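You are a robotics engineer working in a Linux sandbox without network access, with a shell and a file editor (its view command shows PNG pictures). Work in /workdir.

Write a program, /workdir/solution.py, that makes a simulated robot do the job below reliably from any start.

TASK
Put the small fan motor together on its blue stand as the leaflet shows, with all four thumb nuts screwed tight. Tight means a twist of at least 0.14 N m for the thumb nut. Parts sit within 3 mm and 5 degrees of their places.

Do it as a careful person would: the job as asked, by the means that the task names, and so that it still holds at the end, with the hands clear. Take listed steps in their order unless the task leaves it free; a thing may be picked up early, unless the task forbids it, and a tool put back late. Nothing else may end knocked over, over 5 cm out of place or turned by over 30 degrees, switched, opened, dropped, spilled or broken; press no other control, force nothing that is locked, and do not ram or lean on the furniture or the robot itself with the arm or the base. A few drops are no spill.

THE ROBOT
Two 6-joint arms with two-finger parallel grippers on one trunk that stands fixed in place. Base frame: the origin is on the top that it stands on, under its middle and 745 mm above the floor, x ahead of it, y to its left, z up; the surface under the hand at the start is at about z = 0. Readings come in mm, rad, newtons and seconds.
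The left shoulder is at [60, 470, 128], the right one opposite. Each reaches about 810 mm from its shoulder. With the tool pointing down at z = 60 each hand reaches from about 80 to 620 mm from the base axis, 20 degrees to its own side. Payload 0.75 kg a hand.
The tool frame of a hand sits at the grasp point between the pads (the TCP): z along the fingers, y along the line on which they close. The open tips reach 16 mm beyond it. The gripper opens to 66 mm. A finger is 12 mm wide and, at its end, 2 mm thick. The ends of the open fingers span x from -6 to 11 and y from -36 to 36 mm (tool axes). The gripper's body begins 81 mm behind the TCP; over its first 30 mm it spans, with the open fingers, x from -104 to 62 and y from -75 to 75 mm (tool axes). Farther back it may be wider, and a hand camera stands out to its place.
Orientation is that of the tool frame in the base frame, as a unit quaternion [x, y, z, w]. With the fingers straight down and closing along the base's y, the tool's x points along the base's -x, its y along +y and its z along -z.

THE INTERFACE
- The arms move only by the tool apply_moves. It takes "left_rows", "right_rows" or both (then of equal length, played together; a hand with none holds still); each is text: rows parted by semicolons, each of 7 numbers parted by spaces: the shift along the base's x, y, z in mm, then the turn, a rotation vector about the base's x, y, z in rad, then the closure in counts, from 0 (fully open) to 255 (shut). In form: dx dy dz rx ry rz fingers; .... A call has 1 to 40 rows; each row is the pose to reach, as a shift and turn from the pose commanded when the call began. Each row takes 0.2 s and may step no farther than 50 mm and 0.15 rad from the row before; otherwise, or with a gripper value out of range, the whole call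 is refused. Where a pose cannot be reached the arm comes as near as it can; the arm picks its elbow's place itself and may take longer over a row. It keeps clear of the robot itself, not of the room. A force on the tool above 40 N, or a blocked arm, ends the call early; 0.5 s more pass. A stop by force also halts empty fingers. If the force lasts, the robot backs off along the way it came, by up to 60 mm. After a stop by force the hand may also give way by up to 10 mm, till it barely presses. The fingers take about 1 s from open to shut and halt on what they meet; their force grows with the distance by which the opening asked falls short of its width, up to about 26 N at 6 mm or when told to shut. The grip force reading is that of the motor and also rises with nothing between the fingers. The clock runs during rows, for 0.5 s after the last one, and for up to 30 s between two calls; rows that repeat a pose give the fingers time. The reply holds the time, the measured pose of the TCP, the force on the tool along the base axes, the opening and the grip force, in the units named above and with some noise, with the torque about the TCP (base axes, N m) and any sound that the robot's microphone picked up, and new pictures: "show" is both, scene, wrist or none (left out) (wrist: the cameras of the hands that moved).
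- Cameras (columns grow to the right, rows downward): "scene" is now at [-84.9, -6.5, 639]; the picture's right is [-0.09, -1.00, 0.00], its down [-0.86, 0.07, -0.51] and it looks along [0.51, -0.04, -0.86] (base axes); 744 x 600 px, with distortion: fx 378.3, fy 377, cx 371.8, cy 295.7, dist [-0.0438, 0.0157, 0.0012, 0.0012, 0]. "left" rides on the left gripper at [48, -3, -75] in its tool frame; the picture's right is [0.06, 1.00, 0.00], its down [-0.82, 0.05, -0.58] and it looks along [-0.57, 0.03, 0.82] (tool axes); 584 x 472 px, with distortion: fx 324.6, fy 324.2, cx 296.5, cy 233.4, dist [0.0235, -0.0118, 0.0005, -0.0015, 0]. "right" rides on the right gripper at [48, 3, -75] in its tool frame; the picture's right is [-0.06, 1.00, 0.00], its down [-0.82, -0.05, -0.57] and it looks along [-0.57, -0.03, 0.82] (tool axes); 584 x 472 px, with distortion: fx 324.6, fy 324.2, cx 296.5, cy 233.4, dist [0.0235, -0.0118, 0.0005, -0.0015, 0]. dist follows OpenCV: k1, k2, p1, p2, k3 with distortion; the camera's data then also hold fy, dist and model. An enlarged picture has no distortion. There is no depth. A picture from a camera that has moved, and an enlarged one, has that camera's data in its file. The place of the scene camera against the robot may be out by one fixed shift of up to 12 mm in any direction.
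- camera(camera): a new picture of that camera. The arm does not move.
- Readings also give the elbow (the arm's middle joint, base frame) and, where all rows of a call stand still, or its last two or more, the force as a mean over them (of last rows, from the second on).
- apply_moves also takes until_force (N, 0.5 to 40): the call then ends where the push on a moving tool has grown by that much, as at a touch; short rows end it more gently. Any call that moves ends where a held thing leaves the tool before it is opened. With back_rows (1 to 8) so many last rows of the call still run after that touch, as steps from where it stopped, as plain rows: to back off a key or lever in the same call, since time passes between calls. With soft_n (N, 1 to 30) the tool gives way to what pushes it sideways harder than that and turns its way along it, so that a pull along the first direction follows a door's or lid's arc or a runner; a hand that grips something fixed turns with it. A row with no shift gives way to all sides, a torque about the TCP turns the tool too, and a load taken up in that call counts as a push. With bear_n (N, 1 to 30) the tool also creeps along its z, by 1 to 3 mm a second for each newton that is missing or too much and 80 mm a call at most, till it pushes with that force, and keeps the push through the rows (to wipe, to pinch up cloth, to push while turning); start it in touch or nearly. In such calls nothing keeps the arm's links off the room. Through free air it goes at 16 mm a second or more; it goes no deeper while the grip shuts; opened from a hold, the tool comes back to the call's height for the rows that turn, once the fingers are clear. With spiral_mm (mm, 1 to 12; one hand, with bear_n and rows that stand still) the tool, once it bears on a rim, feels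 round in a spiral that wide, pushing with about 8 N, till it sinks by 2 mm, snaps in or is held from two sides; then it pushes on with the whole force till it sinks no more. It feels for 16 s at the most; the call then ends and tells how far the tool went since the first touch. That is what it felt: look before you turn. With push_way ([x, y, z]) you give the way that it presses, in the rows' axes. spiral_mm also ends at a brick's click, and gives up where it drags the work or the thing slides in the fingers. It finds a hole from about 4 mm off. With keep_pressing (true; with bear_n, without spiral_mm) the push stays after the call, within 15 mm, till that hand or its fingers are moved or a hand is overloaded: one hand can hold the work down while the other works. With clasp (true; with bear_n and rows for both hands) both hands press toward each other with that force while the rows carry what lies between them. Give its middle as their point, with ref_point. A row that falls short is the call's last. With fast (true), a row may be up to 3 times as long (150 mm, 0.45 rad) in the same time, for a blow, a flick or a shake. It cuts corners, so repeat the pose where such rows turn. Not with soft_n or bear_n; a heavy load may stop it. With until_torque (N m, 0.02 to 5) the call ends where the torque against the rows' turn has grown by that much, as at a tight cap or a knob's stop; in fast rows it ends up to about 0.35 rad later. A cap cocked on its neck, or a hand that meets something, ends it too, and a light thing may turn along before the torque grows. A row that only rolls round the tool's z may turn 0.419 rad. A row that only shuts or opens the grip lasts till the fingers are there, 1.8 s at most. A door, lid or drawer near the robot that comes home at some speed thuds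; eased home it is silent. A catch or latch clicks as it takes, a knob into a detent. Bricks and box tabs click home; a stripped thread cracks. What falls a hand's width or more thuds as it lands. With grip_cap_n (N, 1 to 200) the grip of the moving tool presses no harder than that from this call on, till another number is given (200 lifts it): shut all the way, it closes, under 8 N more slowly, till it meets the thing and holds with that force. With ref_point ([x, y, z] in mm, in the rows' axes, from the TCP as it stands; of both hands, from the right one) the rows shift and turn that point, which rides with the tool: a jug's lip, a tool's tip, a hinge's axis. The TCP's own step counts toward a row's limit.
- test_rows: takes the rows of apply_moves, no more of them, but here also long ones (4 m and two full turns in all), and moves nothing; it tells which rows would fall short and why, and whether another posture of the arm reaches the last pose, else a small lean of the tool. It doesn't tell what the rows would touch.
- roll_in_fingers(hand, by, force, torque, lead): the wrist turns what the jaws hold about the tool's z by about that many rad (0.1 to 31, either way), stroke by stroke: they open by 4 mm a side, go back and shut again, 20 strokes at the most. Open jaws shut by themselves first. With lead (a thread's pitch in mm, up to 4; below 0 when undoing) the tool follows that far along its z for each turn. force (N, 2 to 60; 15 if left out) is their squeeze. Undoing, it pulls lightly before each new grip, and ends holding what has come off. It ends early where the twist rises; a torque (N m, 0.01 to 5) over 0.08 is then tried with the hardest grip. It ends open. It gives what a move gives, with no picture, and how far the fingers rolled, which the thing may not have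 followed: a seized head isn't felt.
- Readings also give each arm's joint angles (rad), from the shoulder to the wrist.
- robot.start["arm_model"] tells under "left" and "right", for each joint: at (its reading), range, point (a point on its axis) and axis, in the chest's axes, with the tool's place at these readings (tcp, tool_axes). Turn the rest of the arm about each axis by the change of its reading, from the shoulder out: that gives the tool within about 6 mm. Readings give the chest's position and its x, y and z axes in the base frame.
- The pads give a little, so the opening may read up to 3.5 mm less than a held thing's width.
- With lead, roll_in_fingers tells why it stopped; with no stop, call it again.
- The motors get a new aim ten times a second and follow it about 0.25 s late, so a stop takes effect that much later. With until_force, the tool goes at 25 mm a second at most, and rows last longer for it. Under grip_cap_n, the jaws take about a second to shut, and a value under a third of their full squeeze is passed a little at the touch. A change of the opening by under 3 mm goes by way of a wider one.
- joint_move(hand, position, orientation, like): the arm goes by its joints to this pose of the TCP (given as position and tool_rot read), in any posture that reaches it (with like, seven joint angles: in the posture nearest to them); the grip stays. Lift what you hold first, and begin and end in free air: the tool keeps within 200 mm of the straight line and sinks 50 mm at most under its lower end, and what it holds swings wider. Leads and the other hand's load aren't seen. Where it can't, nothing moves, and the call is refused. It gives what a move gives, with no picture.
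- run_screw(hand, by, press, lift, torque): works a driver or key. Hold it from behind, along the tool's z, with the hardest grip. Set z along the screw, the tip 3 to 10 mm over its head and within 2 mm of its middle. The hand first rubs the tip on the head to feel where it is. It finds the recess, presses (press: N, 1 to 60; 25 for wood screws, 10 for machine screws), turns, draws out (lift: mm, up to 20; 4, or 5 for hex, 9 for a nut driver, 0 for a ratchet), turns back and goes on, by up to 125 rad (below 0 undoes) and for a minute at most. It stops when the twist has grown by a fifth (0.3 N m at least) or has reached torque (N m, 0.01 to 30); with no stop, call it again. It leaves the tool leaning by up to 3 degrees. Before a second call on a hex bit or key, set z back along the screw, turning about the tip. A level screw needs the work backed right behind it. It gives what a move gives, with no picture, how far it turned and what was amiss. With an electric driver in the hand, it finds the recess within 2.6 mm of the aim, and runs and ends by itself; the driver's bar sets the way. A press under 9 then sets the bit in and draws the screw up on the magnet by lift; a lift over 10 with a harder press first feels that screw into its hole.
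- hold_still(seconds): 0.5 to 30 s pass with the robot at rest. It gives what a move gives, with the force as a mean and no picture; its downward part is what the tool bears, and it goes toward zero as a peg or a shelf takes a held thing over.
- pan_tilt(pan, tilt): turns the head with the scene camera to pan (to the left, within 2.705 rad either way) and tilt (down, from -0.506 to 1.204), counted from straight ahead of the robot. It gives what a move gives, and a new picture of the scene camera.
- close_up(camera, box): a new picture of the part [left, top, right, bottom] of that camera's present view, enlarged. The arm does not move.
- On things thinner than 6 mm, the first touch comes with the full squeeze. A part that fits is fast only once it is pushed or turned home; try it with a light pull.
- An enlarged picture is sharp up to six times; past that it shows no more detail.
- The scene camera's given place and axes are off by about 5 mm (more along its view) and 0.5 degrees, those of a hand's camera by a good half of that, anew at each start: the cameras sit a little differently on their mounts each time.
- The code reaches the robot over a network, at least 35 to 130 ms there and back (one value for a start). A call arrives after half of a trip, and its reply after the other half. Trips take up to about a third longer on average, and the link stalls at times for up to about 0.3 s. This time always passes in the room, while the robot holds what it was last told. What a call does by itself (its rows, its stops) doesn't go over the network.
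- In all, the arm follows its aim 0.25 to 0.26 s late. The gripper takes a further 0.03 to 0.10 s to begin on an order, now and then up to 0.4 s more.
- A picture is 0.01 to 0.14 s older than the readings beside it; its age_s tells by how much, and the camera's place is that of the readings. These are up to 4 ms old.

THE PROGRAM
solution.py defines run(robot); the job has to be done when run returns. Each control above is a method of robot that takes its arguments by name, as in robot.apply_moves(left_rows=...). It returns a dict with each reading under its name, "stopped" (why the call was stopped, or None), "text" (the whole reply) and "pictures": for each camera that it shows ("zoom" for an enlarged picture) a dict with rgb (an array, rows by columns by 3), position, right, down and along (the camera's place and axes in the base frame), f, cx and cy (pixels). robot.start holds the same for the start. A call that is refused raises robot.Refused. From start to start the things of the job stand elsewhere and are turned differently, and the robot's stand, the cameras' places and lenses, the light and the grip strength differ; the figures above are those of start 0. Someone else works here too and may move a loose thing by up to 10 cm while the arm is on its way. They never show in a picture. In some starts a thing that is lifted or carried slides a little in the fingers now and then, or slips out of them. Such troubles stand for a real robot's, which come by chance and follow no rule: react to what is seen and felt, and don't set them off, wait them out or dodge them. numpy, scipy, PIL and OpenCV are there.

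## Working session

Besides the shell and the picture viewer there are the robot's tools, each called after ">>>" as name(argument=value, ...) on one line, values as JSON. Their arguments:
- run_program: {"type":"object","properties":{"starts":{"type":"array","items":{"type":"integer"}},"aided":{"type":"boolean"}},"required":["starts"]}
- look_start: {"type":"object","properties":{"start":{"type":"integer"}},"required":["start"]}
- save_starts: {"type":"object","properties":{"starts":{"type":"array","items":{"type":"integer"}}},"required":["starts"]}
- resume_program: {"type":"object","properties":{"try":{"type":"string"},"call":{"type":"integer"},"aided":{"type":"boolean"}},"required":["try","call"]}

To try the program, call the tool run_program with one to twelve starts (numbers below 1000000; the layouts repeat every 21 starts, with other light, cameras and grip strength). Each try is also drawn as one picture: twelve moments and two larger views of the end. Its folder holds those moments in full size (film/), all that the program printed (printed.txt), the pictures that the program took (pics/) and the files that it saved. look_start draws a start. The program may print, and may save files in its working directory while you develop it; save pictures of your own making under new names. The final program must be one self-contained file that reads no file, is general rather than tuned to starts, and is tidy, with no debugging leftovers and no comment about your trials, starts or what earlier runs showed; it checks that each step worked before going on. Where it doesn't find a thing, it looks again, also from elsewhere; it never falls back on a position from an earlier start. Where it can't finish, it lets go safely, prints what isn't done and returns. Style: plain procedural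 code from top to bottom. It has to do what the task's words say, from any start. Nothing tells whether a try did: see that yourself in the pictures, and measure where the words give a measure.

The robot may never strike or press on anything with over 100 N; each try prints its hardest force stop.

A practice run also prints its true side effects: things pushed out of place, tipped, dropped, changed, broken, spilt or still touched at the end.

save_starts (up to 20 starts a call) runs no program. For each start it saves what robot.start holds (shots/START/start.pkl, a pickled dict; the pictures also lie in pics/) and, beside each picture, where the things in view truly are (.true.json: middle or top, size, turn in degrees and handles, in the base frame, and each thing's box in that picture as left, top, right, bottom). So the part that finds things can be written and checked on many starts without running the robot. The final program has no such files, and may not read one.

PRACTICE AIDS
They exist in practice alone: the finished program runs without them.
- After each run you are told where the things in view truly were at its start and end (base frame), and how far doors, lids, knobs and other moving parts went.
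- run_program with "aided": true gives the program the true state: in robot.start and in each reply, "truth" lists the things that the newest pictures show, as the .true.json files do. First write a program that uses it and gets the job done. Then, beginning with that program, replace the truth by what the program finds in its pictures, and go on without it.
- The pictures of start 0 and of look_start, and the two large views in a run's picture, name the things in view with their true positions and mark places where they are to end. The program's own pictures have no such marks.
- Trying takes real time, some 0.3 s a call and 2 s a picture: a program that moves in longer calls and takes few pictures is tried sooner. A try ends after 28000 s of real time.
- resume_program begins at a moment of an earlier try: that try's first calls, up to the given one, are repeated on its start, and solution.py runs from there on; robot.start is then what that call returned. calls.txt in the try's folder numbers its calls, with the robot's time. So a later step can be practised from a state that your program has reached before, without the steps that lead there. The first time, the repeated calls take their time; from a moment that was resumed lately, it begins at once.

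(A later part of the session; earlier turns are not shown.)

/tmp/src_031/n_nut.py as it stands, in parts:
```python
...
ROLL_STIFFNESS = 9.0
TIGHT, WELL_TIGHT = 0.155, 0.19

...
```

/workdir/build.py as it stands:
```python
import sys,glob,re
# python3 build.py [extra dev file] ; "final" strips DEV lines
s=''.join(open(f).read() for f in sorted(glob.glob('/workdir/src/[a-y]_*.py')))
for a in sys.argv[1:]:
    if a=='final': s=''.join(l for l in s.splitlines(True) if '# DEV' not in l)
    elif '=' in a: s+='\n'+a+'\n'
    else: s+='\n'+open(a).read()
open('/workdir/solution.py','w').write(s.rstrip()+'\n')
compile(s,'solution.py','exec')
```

```bash
cd /workdir && cat src/p_survey.py src/g_look.py
```

```text
# ---------------------------------------------------------------- surveying the table

# The things in the order in which they are looked for, and how wide and how clear a patch of colour each makes.
PATCHES = {"stator": (50, 0.1), "cover": (80, 0.5), "bell": (56, 0.4), "holder": (30, 0.5), "nut": (20, 0.12),
           "bush": (14, 0.5), "spacer": (14, 0.45), "rotor": (28, 0.35), "ring": (26, 0.5)}
WORK_AREA = np.array(list(itertools.product((45, 700), (-480, 560), (0, 40))), float)


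def scene_mosaic(cell):
    """One sharp view of the whole work area, put together from enlarged pictures of the scene camera."""
    lens, f = cell["scene"], 1700.0
    size = np.array(lens["rgb"].shape[1::-1])
    corners = project(lens, WORK_AREA)
    low, high = corners.min(0).clip(1), np.minimum(corners.max(0), size - 1)
    tile = size * lens["f"] / f
    c = (lens["c"] - low) * f / lens["f"]
    rgb = np.zeros((*((high - low) * f / lens["f"]).astype(int)[::-1], 3), np.uint8)
    for corner in itertools.product(*[np.linspace(a, b - t, int((b - a) / t / 0.95) + 1) for a, b, t in zip(low, high, tile)]):
        picture = ask(cell, "close_up", camera="scene", box=np.r_[corner, corner + tile].tolist())["pictures"]["zoom"]
        k = f / picture["f"]
        M = np.array([[k, 0, c[0] - k * picture["cx"]], [0, k, c[1] - k * picture["cy"]]])
        cv2.warpAffine(np.ascontiguousarray(picture["rgb"]), M, rgb.shape[1::-1], rgb, borderMode=cv2.BORDER_TRANSPARENT)
    return {"rgb": rgb, "f": f, "c": c, "pose": lens["pose"], "screens": [], "height doubt": 1.5}


def cropped(view, point, radius):
    half = view["f"] * radius / carry(inv(view["pose"]), point)[2]
    size = np.array(view["rgb"].shape[1::-1])
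    low = np.clip(project(view, point) - half, 0, size - 32).astype(int)
    high = np.clip(project(view, point) + half, low + 32, size).astype(int)
    rgb = view["rgb"][low[1]:high[1], low[0]:high[0]]
    return {"rgb": rgb, "image": smoothed(rgb), "c": view["c"] - low, **{key: view[key] for key in ("f", "pose", "screens", "height doubt")}}


def colour_chart(view):
    """The view at about a pixel a mm, with masks of where it has each thing's colour, judged against the wood."""
    shrink = view["f"] / norm(at_height(view, np.divide(view["rgb"].shape[1::-1], 2), 0) - view["pose"][:3, 3])
    rgb = cv2.resize(view["rgb"], None, fx=1 / shrink, fy=1 / shrink, interpolation=cv2.INTER_AREA)
    r, g, b = cv2.split(np.log(smoothed(rgb) + 4))
    wood = (r > g) & (g > b + 0.15) & (g < b + 0.6)
    red, yellow, light = (v - np.median(v[wood] if wood.any() else v) for v in (r - g, g - b, g))
    grey, copper = yellow < -0.15, (red > 0.22) & (yellow > 0.45 * red) & (yellow < 2 * red)
    chart = {"rgb": rgb, "f": view["f"] / shrink, "c": (view["c"] + 0.5) / shrink - 0.5, "pose": view["pose"],
            "stand": (yellow < -0.33) & (red < -0.22), "leaflet": grey & (light > 0), "strange": np.hypot(red, yellow) > 0.14,
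            "stator": copper, "bush": copper, "cover": grey & (light < -0.35), "bell": grey, "rotor": yellow < -0.12,
            "ring": yellow < -0.07, "nut": (yellow > 0.4) & (yellow > 2.2 * red), "spacer": (red > 0.35) & (yellow < 0.3 * red),
            "holder": (red > 0.07) & (red < 0.3) & (yellow < 2 * red)}
    floor = at_height(chart, np.dstack(np.meshgrid(np.r_[2:r.shape[1]:4], np.r_[2:r.shape[0]:4])), 20)
    free = ((floor > WORK_AREA[0]) & (floor < WORK_AREA[-1])).all(2)
    free &= ~hidden(floor.reshape(-1, 3), view["pose"][:3, 3], view["screens"]).reshape(free.shape)
    chart["free"] = cv2.resize(np.uint8(free), r.shape[::-1], interpolation=cv2.INTER_NEAREST)
    for at in SHOULDER.values():
        blot(chart, OWN_DOTS[np.linalg.norm(OWN_DOTS - at, axis=1) < 200])
    return chart


def blot(chart, points):
    """Marks what a thing covers in the chart as accounted for."""
    points = points[carry(inv(chart["pose"]), points)[:, 2] > 20]
    if len(points):
        hull = cv2.convexHull(project(chart, points).astype(np.int32))
        cv2.fillConvexPoly(chart["free"], hull, 0)
        cv2.polylines(chart["free"], [hull], True, 0, 3)


def opened(mask, size):
    return cv2.morphologyEx(np.uint8(mask), cv2.MORPH_OPEN, np.ones((size, size), np.uint8))


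def patches(chart, kind, size, most):
    """The pixels at which there are patches of a thing's colour and about its size, the clearest first."""
    labels = cv2.connectedComponents(np.uint8(chart[kind]))[1]
    core = opened(chart[kind], int(1.6 * size))
    too_large = cv2.dilate(core, np.ones((size, size), np.uint8)) * np.isin(labels, labels[core > 0])
    mask = np.float32(chart[kind] * chart["free"] * (1 - 0.8 * too_large))
    heat, pixels = cv2.blur(mask, (size, size)) - cv2.blur(mask, (2 * size, 2 * size)), []
    while len(pixels) < most and heat.max() > 0.05:
        pixels.append(cv2.minMaxLoc(heat)[3])
        cv2.circle(heat, pixels[-1], int(0.85 * size), 0, -1)
    return pixels


def stands_out(chart, kind, T):
    """By how much more of a thing's outline than of its surroundings has the thing's colour."""
    inside = np.zeros_like(chart["free"])
    points = DOTS[kind][DOTS[kind][:, 2] < 50]
    cv2.fillConvexPoly(inside, cv2.convexHull(project(chart, carry(T, points)).astype(np.int32)), 1)
    around = (cv2.dilate(inside, np.ones((13, 13), np.uint8)) - inside) * chart["free"]
    return chart[kind][inside > 0].sum() / (inside.sum() + 1) - chart[kind][around > 0].sum() / (around.sum() + 1)


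def spot(cell, view, chart, kind, count):
    """Up to so many things of a kind that a view shows."""
    found, (size, clearness) = [], PATCHES[kind]
    for pixel in patches(chart, kind, size, count + 14):
        if sum(thing["agreement"] > SURE for thing in found) < count:
            point, doubt = at_height(chart, pixel, 22), 36 if kind == "rotor" else 6 + size / 4
            T, agreement = recognise(cell, kind, cropped(view, point, 1.3 * extent(kind) + 2 * doubt), point, doubt, 0.65)
            found.append({"kind": kind, "pose": T, "agreement": agreement * (stands_out(chart, kind, T) > clearness)})
            found = [a for a in found if not any(b["agreement"] > a["agreement"] and apart(a, b) < 0.7 * size for b in found)]
    found = sorted((thing for thing in found if thing["agreement"] > LIKELY), key=lambda thing: -thing["agreement"])[:count]
    for thing in found:
        blot(chart, carry(thing["pose"], DOTS[kind]))
    return found


def find_stand(cell, view, chart):
    """Finds the stand and its board. That they stand level on the table corrects the scene camera's place."""
    guesses = []
    for pixel in patches(chart, "stand", 120, 3):
        point = at_height(chart, pixel, BOARD_TOP + 16) - 16 * EZ
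        near = cropped(view, point + 50 * EZ, 150)
        guesses += [(*slide(STAND, frame(point, rot(turn * DEG * EZ)), near, 40, 5), near) for turn in range(-90, 90, 6)]
    T, agreement = max((fit(STAND, T, [near], belief(T, 20, 0.2), COARSE)
                        for T, _, near in sorted(guesses, key=lambda guess: -guess[1])[:3]),
                       key=lambda found: found[1], default=(None, 0))
    if agreement < LIKELY:
        raise RuntimeError("the stand is not in sight")
    cell["stand"] = levelled(T)
    view["pose"] = chart["pose"] = cell["scene"]["pose"] = cell["stand"] @ inv(T) @ view["pose"]
    whole = {**chart, "image": smoothed(chart["rgb"]), "screens": []}
    guesses = [slide(BOARD, cell["stand"] @ frame(R=rot(turn * DEG * EZ)), whole, 60)[0] for turn in (0, 90)]
    cell["board"] = levelled(max((fit(BOARD, T, [whole], belief(levelled(T), (20, 20, 0.01), (1e-4, 1e-4, 0.1)), COARSE)
                                  for T in guesses), key=lambda found: found[1])[0])


def leaflet_dots(chart):
    """Points on the leaflet, which leans back from the lower edge of the largest white patch."""
    count, labels, stats, _ = cv2.connectedComponentsWithStats(
        cv2.morphologyEx(chart["leaflet"] * chart["free"], cv2.MORPH_CLOSE, np.ones((3, 3), np.uint8)))
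    if count < 2 or stats[1:, cv2.CC_STAT_WIDTH].max() < 150:
        return np.zeros((0, 3))
    white = labels == 1 + np.argmax(stats[1:, cv2.CC_STAT_WIDTH])
    columns = np.flatnonzero(white.any(0))
    edge = at_height(chart, np.column_stack([columns, len(white) - np.argmax(white[::-1, columns], 0)]), 0)
    lines = [(a, unit(np.cross(EZ, b - a))) for a, b in zip(edge[::5], edge[len(edge) // 2::5])]
    foot = max((edge[np.abs((edge - a) @ back) < 3] for a, back in lines), key=len)
    along, middle = unit(foot[-1] - foot[0]), (foot[-1] + foot[0]) / 2
    return np.array([middle + s * along + z * (EZ + 0.52 * np.cross(EZ, along))
                     for s in np.linspace(-212, 212, 31) for z in np.linspace(0, 265, 20)])


def heap_dots(chart):
    """Points over whatever else lies about, taken to be a heap that rises from its edge."""
    depth = cv2.distanceTransform(opened(chart["strange"] * chart["free"], 24), cv2.DIST_L2, 3)
    pixels = 8 * np.argwhere(depth[::8, ::8] > 0)
    heights = np.minimum(8 + 0.9 * depth[pixels[:, 0], pixels[:, 1]], 100)
    points = at_height(chart, pixels[:, ::-1], heights[:, None])
    return points[cKDTree(OWN_DOTS).query(points)[0] > 60]


def lacking(cell, kind):
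    """How many things of a kind are neither on the motor nor known to lie somewhere."""
    known = sum(thing["kind"] == kind for thing in cell["fitted"] + cell["loose"])
    return max(1, sum(step["kind"] == kind for step in STEPS)) - known


def gather(cell, view, chart, kinds):
    """Adds the lacking things that a view shows to the loose ones."""
    for points in [cell["leaflet"]] + [carry(thing["pose"], DOTS[thing["kind"]]) for thing in cell["loose"]]:
        blot(chart, points)
    for kind in kinds:
        cell["loose"] += [thing for thing in spot(cell, behind_motor(cell, view), chart, kind, lacking(cell, kind))
                          if all(apart(thing, other) > 10 for other in cell["loose"])]


def blot_motor(cell, chart):
    points = motor_dots({**cell, "fitted": cell["fitted"] + [cell["begun"]] * bool(cell["begun"])})
    blot(chart, points[(points[:, 2] > 26) & (points[:, 2] < 50)])
    blot(chart, points[points[:, 2] > 40])
    chart["free"] &= 1 - cv2.dilate(opened(chart["stand"], 5), np.ones((5, 5), np.uint8))


def follow_stand(cell):
    """Measures anew where the stand is, as it is loose. Gives the view of the motor."""
    S, begun, shape = cell["stand"], cell["begun"], motor_shape(cell)
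    for _ in range(2):
        view = enlarged(cell, "scene", cell["scene"], carry(S, 65 * EZ), 110)
        screens = placed_solids(SHAPES[begun["kind"]], home({"stand": S}, begun)) if begun else []
        T, agreement = track(shape, S, {**view, "screens": screens}, belief(S, (20, 20, 0.02), (1e-4, 1e-4, 0.2)), 25)
        draw(cell, view, shape, T, "stand")  # DEV
        log(cell, "STAND %.2f" % agreement, (T - cell["stand"])[:3, 3], "%.1f" % (heading(T) / DEG))  # DEV
        if agreement > 0.38:
            cell["stand"] = levelled(T)
            return view
        wide = enlarged(cell, "scene", cell["scene"], carry(S, 65 * EZ), 200)
        T = max((slide(shape, S @ frame(R=rot(turn * DEG * EZ)), wide, 120) for turn in range(-100, 101, 5)),
                key=lambda guess: guess[1])[0]
        S = levelled(frame(at_height(wide, project(wide, T[:3, 3]), BOARD_TOP), T[:3, :3]))
    raise RuntimeError("the motor is not to be found")


def is_home(cell, step, T):
    off, fold = inv(home(cell, step)) @ T, PARTS[step["kind"]]["fold"]
    return (norm(off[:2, 3]) < 2 and off[2, 3] < 2 and lean(off) < 4 * DEG and (step["kind"] != "nut" or step in cell["tight"])
            and (not fold or abs(wrap(heading(off), 2 * np.pi / fold)) < 4 * DEG))


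def check_begun(cell, view):
    """Looks whether the part that was last brought to the motor is home, or is stuck on the way."""
    step = cell["begun"]
    kind, seen = step["kind"], (frame(), 0.0)
    view = behind_motor(cell, view)
    for z in np.arange(step["seat"], step["mouths"][0] + 3, 2.5):
        T = home(cell, step, z)
        found = fit(SHAPES[kind], T, [view], belief(T, (0.15, 0.15, 1), 0.01), COARSE[3:])
        seen = found if found[1] > seen[1] + 0.03 else seen
    T, agreement = seen
    draw(cell, view, SHAPES[kind], T, "check")  # DEV
    log(cell, "CHECK", kind, "%.2f" % agreement, (T - home(cell, step))[:3, 3], "lean %.1f" % (lean(T) / DEG), "lacking", lacking(cell, kind))  # DEV
    if agreement < 0.38:
        cell["begun"] = None
    elif is_home(cell, step, T):
        cell["fitted"].append(step)
        cell["begun"] = None
    else:
        cell["loose"].append({"kind": kind, "pose": T, "on motor": True})


def portrait(cell, view):
    """The motor's picture at a pixel a mm, with a point on each pixel's line of sight."""
    points = carry(cell["stand"], 55 * EZ) + np.dstack(np.meshgrid(np.r_[-85:86], np.r_[-85:86], 0)) @ view["pose"][:3, :3].T
    return np.log(sample(cv2.blur(view["image"], (3, 3)), project(view, points)) + 15), points


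def see_stray(cell, view, kind):
    """Looks for a part that has fallen on the motor, where its picture has changed. A large one may hang on the rods."""
    picture, points = portrait(cell, view)
    view, shape, size = behind_motor(cell, view), SHAPES[kind], PATCHES[kind][0]
    heat = cv2.blur(np.float32(opened(np.linalg.norm(picture - cell["portrait"], axis=2) > 0.15, 3)), (size, size))
    found = []
    while len(found) < 3 and heat.max() > 0.25:
        column, row = cv2.minMaxLoc(heat)[3]
        found.append(recognise(cell, kind, view, points[row, column], 36 if kind == "rotor" else size / 3))
        cv2.circle(heat, (column, row), size, 0, -1)
    if found and extent(kind) > 20:
        guesses = [slide(shape, cell["stand"] @ frame(z * EZ, rot(turn * EZ)), view, 15, 5)
                   for z in range(50, 160, 18) for turn in TURNS[:6 if PARTS[kind]["fold"] else 1]]
        found += [fit(shape, T, [view], belief(T, 4, 0.2), COARSE) for T, _ in sorted(guesses, key=lambda guess: -guess[1])[:4]]
    T, agreement = max(found, key=lambda each: each[1], default=(frame(), 0))
    draw(cell, view, shape, T, "stray")  # DEV
    log(cell, "STRAY", kind, "%.2f" % agreement, carry(inv(cell["stand"]) @ T, middle_of(kind)), "lean %.0f" % (lean(T) / DEG))  # DEV
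    return [{"kind": kind, "pose": T, "on motor": True}] * (agreement > 0.3)


def survey(cell):
    """Finds with the scene camera where everything is. What it can't see is taken to lie where it lay."""
    if "stand" not in cell:
        cell["scene"] = make_view(ask(cell, "pan_tilt", pan=0.0, tilt=0.8)["pictures"]["scene"])
    view = scene_mosaic(cell)
    chart = colour_chart(view)
    if "stand" not in cell:
        find_stand(cell, view, chart)
    motor_view, fitted = follow_stand(cell), len(cell["fitted"])
    earlier, cell["loose"] = [thing for thing in cell["loose"] if not thing.get("on motor")], []
    if cell["begun"]:
        check_begun(cell, motor_view)
    if any(step["kind"] == "rotor" for step in cell["fitted"]):
        see_shaft(cell, motor_view)
    check_empty(cell, motor_view)  # DEV
    blot_motor(cell, chart)
    cell["leaflet"] = leaflet_dots(chart)
    gather(cell, view, chart, PATCHES)
    blot(chart, motor_dots(cell))
    cell["heaps"] = heap_dots(chart)
    for thing in earlier:
        if lacking(cell, thing["kind"]) and all(apart(thing, other) > 15 for other in cell["loose"]):
            cell["loose"].append({**thing, "unseen": True})
    if len(cell["fitted"]) > fitted or "portrait" not in cell:
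        cell["portrait"] = portrait(cell, motor_view)[0]
    elif lacking(cell, next_steps(cell)[0]["kind"]):
        cell["loose"] += see_stray(cell, motor_view, next_steps(cell)[0]["kind"])
    log_survey(cell, chart)  # DEV


def search(cell, kind):
    """Looks with the hands' cameras for a part that the scene camera doesn't show, first round the motor."""
    spots = [cell["stand"][:3, 3] + step for step in ((90, 40, 0), (90, -40, 0))]
    for point in spots + [np.array([x, y, 0.0]) for y in (330, 130, -100, -300) for x in (450, 220)]:
        hand = "left" if point[1] > cell["stand"][1, 3] else "right"
        if lacking(cell, kind) and attempt(cell, watch, hand, point, 0.0, 240):
            view = look(cell, hand, point, 300)
            chart = colour_chart(view)
            blot_motor(cell, chart)
            gather(cell, view, chart, [kind])
            log_survey(cell, chart)  # DEV


# ---------------------------------------------------------------- looking through a hand's camera

COARSE = (14, 10, 8, 5, 3, 2, 1.5)


def new_arm(cell, hand):
    """What is known of an arm at first. The camera's true seat follows from where it sees the fingers."""
    view = make_view(cell["robot"].start["pictures"][hand])
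    view["pose"] = seat = inv(read_pose(cell, hand)) @ view["given"]
    shape = {**fingers(opening(cell, hand)), "solids": []}
    T, agreement = max((fit(shape, slide(shape, frame(seat[:3, 2] * depth), view, 8)[0], [view],
                            belief(frame(), 4, 0.006), COARSE) for depth in (-5, 0, 5)), key=lambda found: found[1])
    return {"seat": inv(T) @ seat if agreement > 0.6 else seat, "lens": {key: view[key] for key in ("f", "c", "rgb")},
            "errors": np.zeros(15), "sightings": [], "bias": np.zeros(6), "drag": 0.8, "width": FULL_OPENING,
            "aim": read_angles(cell, hand), "aim unsure": True, "parked": False, "holds": None, "grip": frame(), "drift": frame()}


def camera_seat(arm, errors):
    return arm["seat"] @ frame(errors[9:12], rot(errors[12:]))


def enlarged(cell, camera, lens, point, radius):
    """An enlarged view of what lies within a radius of a point."""
    height, width = lens["rgb"].shape[:2]
    half = np.clip(lens["f"] * radius / norm(point - lens["pose"][:3, 3]), height / 12, height / 2 - 1)
    half = half * np.array([width / height, 1])
    middle = np.clip(project(lens, point), half, [width, height] - half)
    reply = ask(cell, "close_up", camera=camera, box=np.r_[middle - half, middle + half].tolist())
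    return make_view(reply["pictures"]["zoom"], lens["pose"])


def look(cell, hand, point, radius):
    arm, T = cell[hand], tool_pose(cell, hand)
    view = enlarged(cell, hand, {**arm["lens"], "pose": T @ camera_seat(arm, arm["errors"])}, point, radius)
    view["screens"] = placed_solids(fingers(opening(cell, hand)), T)
    view["tool"], view["angles"] = T, read_angles(cell, hand)
    return view


def learn_errors(cell, hand):
    """Finds the arm's errors that best explain where its camera has seen the stand."""
    arm, middle = cell[hand], 70 * EZ

    def misses(scaled):
        errors, out = scaled * ERROR_SIZES, []
        for q, seen in arm["sightings"][:6] + arm["sightings"][6:][-12:]:
            off = inv(cell["stand"]) @ corrected(hand, q, errors) @ camera_seat(arm, errors) @ seen
            miss = np.r_[(carry(off, middle) - middle) / 0.3, rotvec(off) / 0.002]
            out.append(miss / (1 + miss @ miss / 25) ** 0.25)
        return np.concatenate(out + [scaled])

    arm["errors"] = least_squares(misses, arm["errors"] / ERROR_SIZES, method="lm", ftol=1e-4).x * ERROR_SIZES


def sight_stand(cell, hand, doubt):
    """Looks at the stand, which is expected within so many mm, and improves the arm's model with it."""
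    S = cell["stand"]
    view = look(cell, hand, carry(S, 50 * EZ), 90)
    rolls = (-0.05, 0, 0.05) if doubt > 10 else (0,)
    guesses = [slide(STAND, turned(S, view["pose"][:3, 2] * roll, S[:3, 3]), view, doubt, 4)[0] for roll in rolls]
    T, agreement = max((fit(STAND, guess, [view], belief(S, 20, 0.2), COARSE) for guess in guesses),
                       key=lambda found: found[1])
    log(cell, "stand", hand, round(agreement, 2), carry(T, 70 * EZ) - carry(S, 70 * EZ), rotvec(T @ inv(S)) / DEG)  # DEV
    if agreement > 0.5:
        cell[hand]["sightings"].append((view["angles"], inv(view["pose"]) @ T))
        learn_errors(cell, hand)
    return agreement > 0.5


def pointing(bearing, tilt):
    """The tool's axes with the fingers closing level and leaning out towards a bearing."""
    return rot(bearing * EZ) @ rot((np.pi - tilt) * EY)


def bearing_of(hand, point):
    return float(np.arctan2(*(point - SHOULDER[hand])[1::-1]))
```

```bash
cd /workdir && cat src/i_plan.py
```

```text
# ---------------------------------------------------------------- choosing hands and grips
# A grasp is the tool's pose in a part's axes; a grip is the part's pose in the tool's axes.

TURNS = np.arange(24) * 15 * DEG
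TILTS = (0, 10, 20, 28, 35, 41, 50, 58, -20, -40)
OVERTURNED_TILTS = (90, -90, 140, -130)
FULL_ROLL = 2.8
RELAY_COST = 30.0


def pose_cost(cell, hand, T, width, points, slant=0.0, margin=0.0, graze=0.0):
    """How awkward and tight a pose is; infinite where it can't be had with the slant and graze that are allowed."""
    wrist = carry(T, -HAND_LENGTH * EZ) - SHOULDER[hand]
    if norm(wrist) > 615 + 220 * slant or norm(wrist[:2]) < 135:
        return np.inf
    q, needed = reach(cell, hand, T)
    if needed > slant or (q < LOWEST).any() or (q > HIGHEST).any():
        return np.inf
    room = clearance(cell, hand, T, q, width, points) - margin
    if room < 0.5 - graze:
        return np.inf
    return (60 / (np.clip(room, 0.5, 15) + 1) - 3.75 + 60 * max(0, 0.5 - room) + 10 * needed / DEG + 12 * max(0, 1 - q[2])
            + 60 * max(0, 0.55 - q[4]) + 3 * q[3] ** 2 + 0.4 * q[5] ** 2)


def plain_grasp(kind, tilt, turn=0.0):
    R = pointing(turn, tilt * DEG)
    across = -R @ [1.0 if kind == "nut" else TIP[0], 0, 12]
    return frame((*across[:2], PARTS[kind]["tips"] + (across[2] + 4 if abs(tilt) > 60 else -(tip_corners(0) @ R[2]).min())), R)


def rough_grasp(thing, tilt, turn):
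    """A grasp that heeds only where a leaning thing lies, and not how."""
    kind, T = thing["kind"], thing["pose"]
    tips, foot = PARTS[kind]["tips"], carry(T, DOTS[kind])[:, 2].min()
    x, y, z = carry(T, (tips + 4) * EZ)
    return inv(T) @ frame((x, y, max(foot + 1.5, z - min(8, 0.7 * PARTS[kind]["radius"])) - tips)) @ plain_grasp(kind, tilt, turn)


def release_height(step):
    """The spacer's seat lies inside the winding, so it is let go just above and slides home."""
    return step["seat"] + {"spacer": 6.0, "nut": 5.7}.get(step["kind"], 0.0)


def place_cost(cell, hand, step, grasp, turn, points):
    kind, cost = step["kind"], 0.0
    if kind == "nut":
        T = home(cell, step, release_height(step), turn) @ grasp
        if abs(reach(cell, hand, T)[0][5] + SIDE[hand] * (FULL_ROLL - 0.1)) > 0.2:
            return np.inf
        return pose_cost(cell, hand, T, 19, points[points[:, 2] < STUD_TOP], 9 * DEG)
    for z, spread in ((release_height(step) + 2, 6), (step["mouths"][0] + 5, 1)):
        T = home(cell, step, z, turn) @ grasp
        if cost < np.inf:
            above = points[points[:, 2] > carry(T, tip_corners(0))[:, 2].min()]
            cost += pose_cost(cell, hand, T, PARTS[kind]["shut"] + spread, above, DEG)
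    return cost


def pick_cost(cell, hand, thing, grasp, width, points):
    """The cost of taking a thing with a grasp from an opening, and that grasp, raised as the floor demands."""
    part, T = PARTS[thing["kind"]], thing["pose"] @ grasp
    if T[2, 2] > -0.55:
        return np.inf, grasp
    tips = carry(T, np.vstack([tip_corners(width), tip_corners(part["shut"])]))
    rise = max(0.0, (floor_at(cell, tips, 1.5) + 0.7 - tips[:, 2]).max())
    T = shifted(T, rise * EZ)
    cost = rise ** 2 + pose_cost(cell, hand, T, width, points, graze=2.5) if rise < 6 else np.inf
    if cost < np.inf:
        cost += pose_cost(cell, hand, shifted(T, 35 * EZ), width, points, 6 * DEG, graze=2.5) / 10
    return cost, inv(thing["pose"]) @ T


def grip_turns(kind):
    return range(0, 24, 6 if kind in ("stator", "bell") else 1)


def place_options(cell, steps):
    """For each hand and tilt, the cost of placing at each turn of the hand about the part."""
    points = obstacles(cell, but=next((thing for thing in cell["loose"] if thing.get("on motor")), None))
    kind, options = steps[0]["kind"], {}
    for hand, tilt in itertools.product(SIDE, [t for t in TILTS if 0 <= t <= {"nut": 0, "rotor": 58}.get(kind, 50)]):
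        costs = np.full(24, np.inf)
        for k in grip_turns(kind):
            costs[k] = min(place_cost(cell, hand, step, plain_grasp(kind, tilt), TURNS[k], points) for step in steps)
        options[hand, tilt] = costs + 1.2 * max(0, tilt - 35)
    return options


def plan_pick(cell, things, options, relay=True):
    """The best way to take one of the things: straight to the motor, or else to a free spot first."""
    kind, plans = things[0]["kind"], []
    part, fold = PARTS[kind], 6 if PARTS[kind]["fold"] else 1
    roundabout = min(costs.min() for costs in options.values()) + RELAY_COST if relay else np.inf
    widths = {part["open"], min(part["open"], part["shut"] + 9)}
    for thing, hand, tilt, k, width in itertools.product(things, SIDE, TILTS + OVERTURNED_TILTS, grip_turns(kind), widths):
        direct = options[hand, tilt][k % fold::fold].min() if (hand, tilt) in options else np.inf
        cost = 0.2 * abs(tilt - part["tilt"]) + 6 * (width < part["open"]) + 2 * cell[hand]["parked"]
        plan = {"thing": thing, "hand": hand, "width": width}
        plan.update(tilt=tilt, turn=TURNS[k])  # DEV
        indirect = roundabout + RELAY_COST * (abs(tilt) > 54)
        plans.append({**plan, "grasp": plain_grasp(kind, tilt, TURNS[k]), "cost": cost + min(direct, indirect),
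                      "way": "direct" if direct <= indirect else "relay"})
        if 14 < lean(thing["pose"]) / DEG < (60 if part["fold"] else 120):
            grasp = rough_grasp(thing, tilt, TURNS[k] + heading(thing["pose"] if part["fold"] else cell["stand"]))
            plans.append({**plan, "grasp": grasp, "cost": cost + roundabout + RELAY_COST * (2 + abs(grasp[2, 1])), "way": "rough"})
    best, points = {"cost": np.inf}, {id(thing): obstacles(cell, thing) for thing in things}
    for plan in sorted(plans, key=lambda plan: plan["cost"]):
        if plan["cost"] >= best["cost"]:
            break
        thing = plan["thing"]
        cost, grasp = pick_cost(cell, plan["hand"], thing, plan["grasp"], plan["width"], points[id(thing)])
        T = thing["pose"] @ grasp
        cost += plan["cost"] + sum(12 for U in cell["failed grips"] if norm((T - U)[:3, 3]) < 12 and norm(rotvec(T @ inv(U))) < 0.3)
        if cost < best["cost"] and keeps_clear(cell, plan["hand"], T):
            best = {**plan, "cost": cost, "grasp": grasp}
    return best


def plan_place(cell, hand, steps):
    """The step and the turn at which the part in the hand is best put on, if there is one."""
    points, grasp = obstacles(cell), inv(cell[hand]["grip"])
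    turns = TURNS[::6] if PARTS[steps[0]["kind"]]["fold"] else TURNS
    cost, step, turn = min(((place_cost(cell, hand, step, grasp, turn, points), step, turn) for step in steps for turn in turns),
                           key=lambda option: option[0])
    log(cell, "place", hand, step["at"], round(turn / DEG), "cost %.1f" % cost)  # DEV
    return (step, turn) if cost < np.inf else None


def free_spots(cell, hand, taker, points):
    """Level spots with room for the held part, which its hand and the next one can reach; the best first."""
    radius, chosen = PARTS[cell[hand]["holds"]]["radius"], []
    spots = np.array(list(itertools.product(np.r_[130:500:12.0], np.r_[-330:400:12.0], [0.0])))
    spots = spots[floor_at(cell, spots, radius + 20) == floor_at(cell, spots, -radius - 12)]
    spots[:, 2] = floor_at(cell, spots)
    room = cKDTree(points[:, :2]).query(spots[:, :2])[0] - radius
    tall = cKDTree(points[points[:, 2] > 70, :2]).query(spots[:, :2])[0]
    merit = room.clip(max=50) + tall.clip(max=130) / 3 - np.linalg.norm(spots - tool_pose(cell, hand)[:3, 3], axis=1) / 50
    for each in (hand, taker):
        merit -= (np.abs(np.linalg.norm((spots - SHOULDER[each])[:, :2], axis=1) - 410) - 110).clip(0) / 2
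    merit[room < 15] = -np.inf
    while len(chosen) < 10 and merit.max() > -np.inf:
        chosen.append(spots[np.argmax(merit)])
        merit[np.linalg.norm(spots - chosen[-1], axis=1) < 45] = -np.inf
    return chosen


def plan_relay(cell, hand, steps):
    """Where to stand the held part so that it can be taken again better; on its side, if the hand can't right it."""
    kind, grasp, points = cell[hand]["holds"], inv(cell[hand]["grip"]), obstacles(cell)
    options, best = place_options(cell, steps), (np.inf, frame())
    taker = min(options, key=lambda option: options[option].min() + 4 * (option[0] != hand))
    tilt, rest, grasps = np.arctan2(-grasp[2, 0], -grasp[2, 2]) / DEG, frame(), [grasp]
    if not -44 < tilt < (45 if kind == "rotor" else 54):
        R = rot(np.sign(tilt) * np.pi / 2 * EY) @ rot(np.arctan2(grasp[0, 1], grasp[1, 1]) * EZ)
        rest = frame(-(DOTS[kind] @ R[2]).min() * EZ, R)
        grasps.append(turned(grasp, (tilt - np.clip(tilt, -40, 50)) * DEG * grasp[:3, 1], carry(grasp, PADS)))
    for spot in free_spots(cell, hand, taker[0], points):
        cost, pose = min(((sum(pose_cost(cell, hand, pose @ each, opening(cell, hand) + 10, points) for each in grasps), pose)
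                          for pose in (frame(spot, rot(turn * EZ)) @ rest for turn in TURNS)), key=lambda choice: choice[0])
        if cost < best[0] and len(grasps) == 1:
            onward = plan_pick(cell, [{"kind": kind, "pose": pose}], options, relay=False)["cost"]
            cost += onward - options[taker].min() if onward < np.inf else 200
        best = min(best, (cost, pose), key=lambda choice: choice[0])
        if best[0] < 15:
            break
    log(cell, "relay", hand, "->", taker, "at", best[1][:3, 3], "tilt %.0f cost %.1f" % (tilt, best[0]))  # DEV
    if best[0] == np.inf:
        raise RuntimeError("there is no free spot for the %s" % kind)
    return best[1]


def watch(cell, hand, point, turn=0.0, distance=190.0, tilt=10):
    """Takes the empty hand to where its camera sees a point from above, turned so far from the arm's line."""
    points, seat, choices = obstacles(cell), cell[hand]["seat"][:3, 3], []
    for farther, aside, steep in itertools.product((0, 40, 90), (0, -0.5, 0.5, -1, 1), (-10, 0, 10, 20, 30, 40)):
        R = pointing(bearing_of(hand, point) + turn + aside, steep * DEG)
        T = frame(point - R @ (seat + (distance + farther) * rot(-22 * DEG * EY)[:, 2]), R)
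        choices.append((farther / 8 + 8 * abs(aside) + abs(steep - tilt) / 4, T))
    best = (np.inf, None)
    for cost, T in sorted(choices, key=lambda choice: choice[0]):
        if cost < best[0]:
            best = min(best, (cost + pose_cost(cell, hand, T, FULL_OPENING, points, margin=18), T), key=lambda choice: choice[0])
    if best[1] is None:
        raise RuntimeError("the %s hand can't get a view of %s" % (hand, np.round(point)))
    park(cell, OTHER[hand])
    travel(cell, hand, best[1], FULL_OPENING)
```

```bash
cd /workdir && sed -i 's/^TIGHT, WELL_TIGHT = 0.155, 0.19/TIGHT, WELL_TIGHT = 0.155, 0.2/' src/n_nut.py && python3 build.py dev/z.py MAXT=9 && rm -rf /tmp/src_033 && cp -r src /tmp/src_033 && df -h /workdir | tail -1 && du -sh runs
```

```text
/dev/vda        252G  8.6G   73G  11% /
6.9G	runs
```

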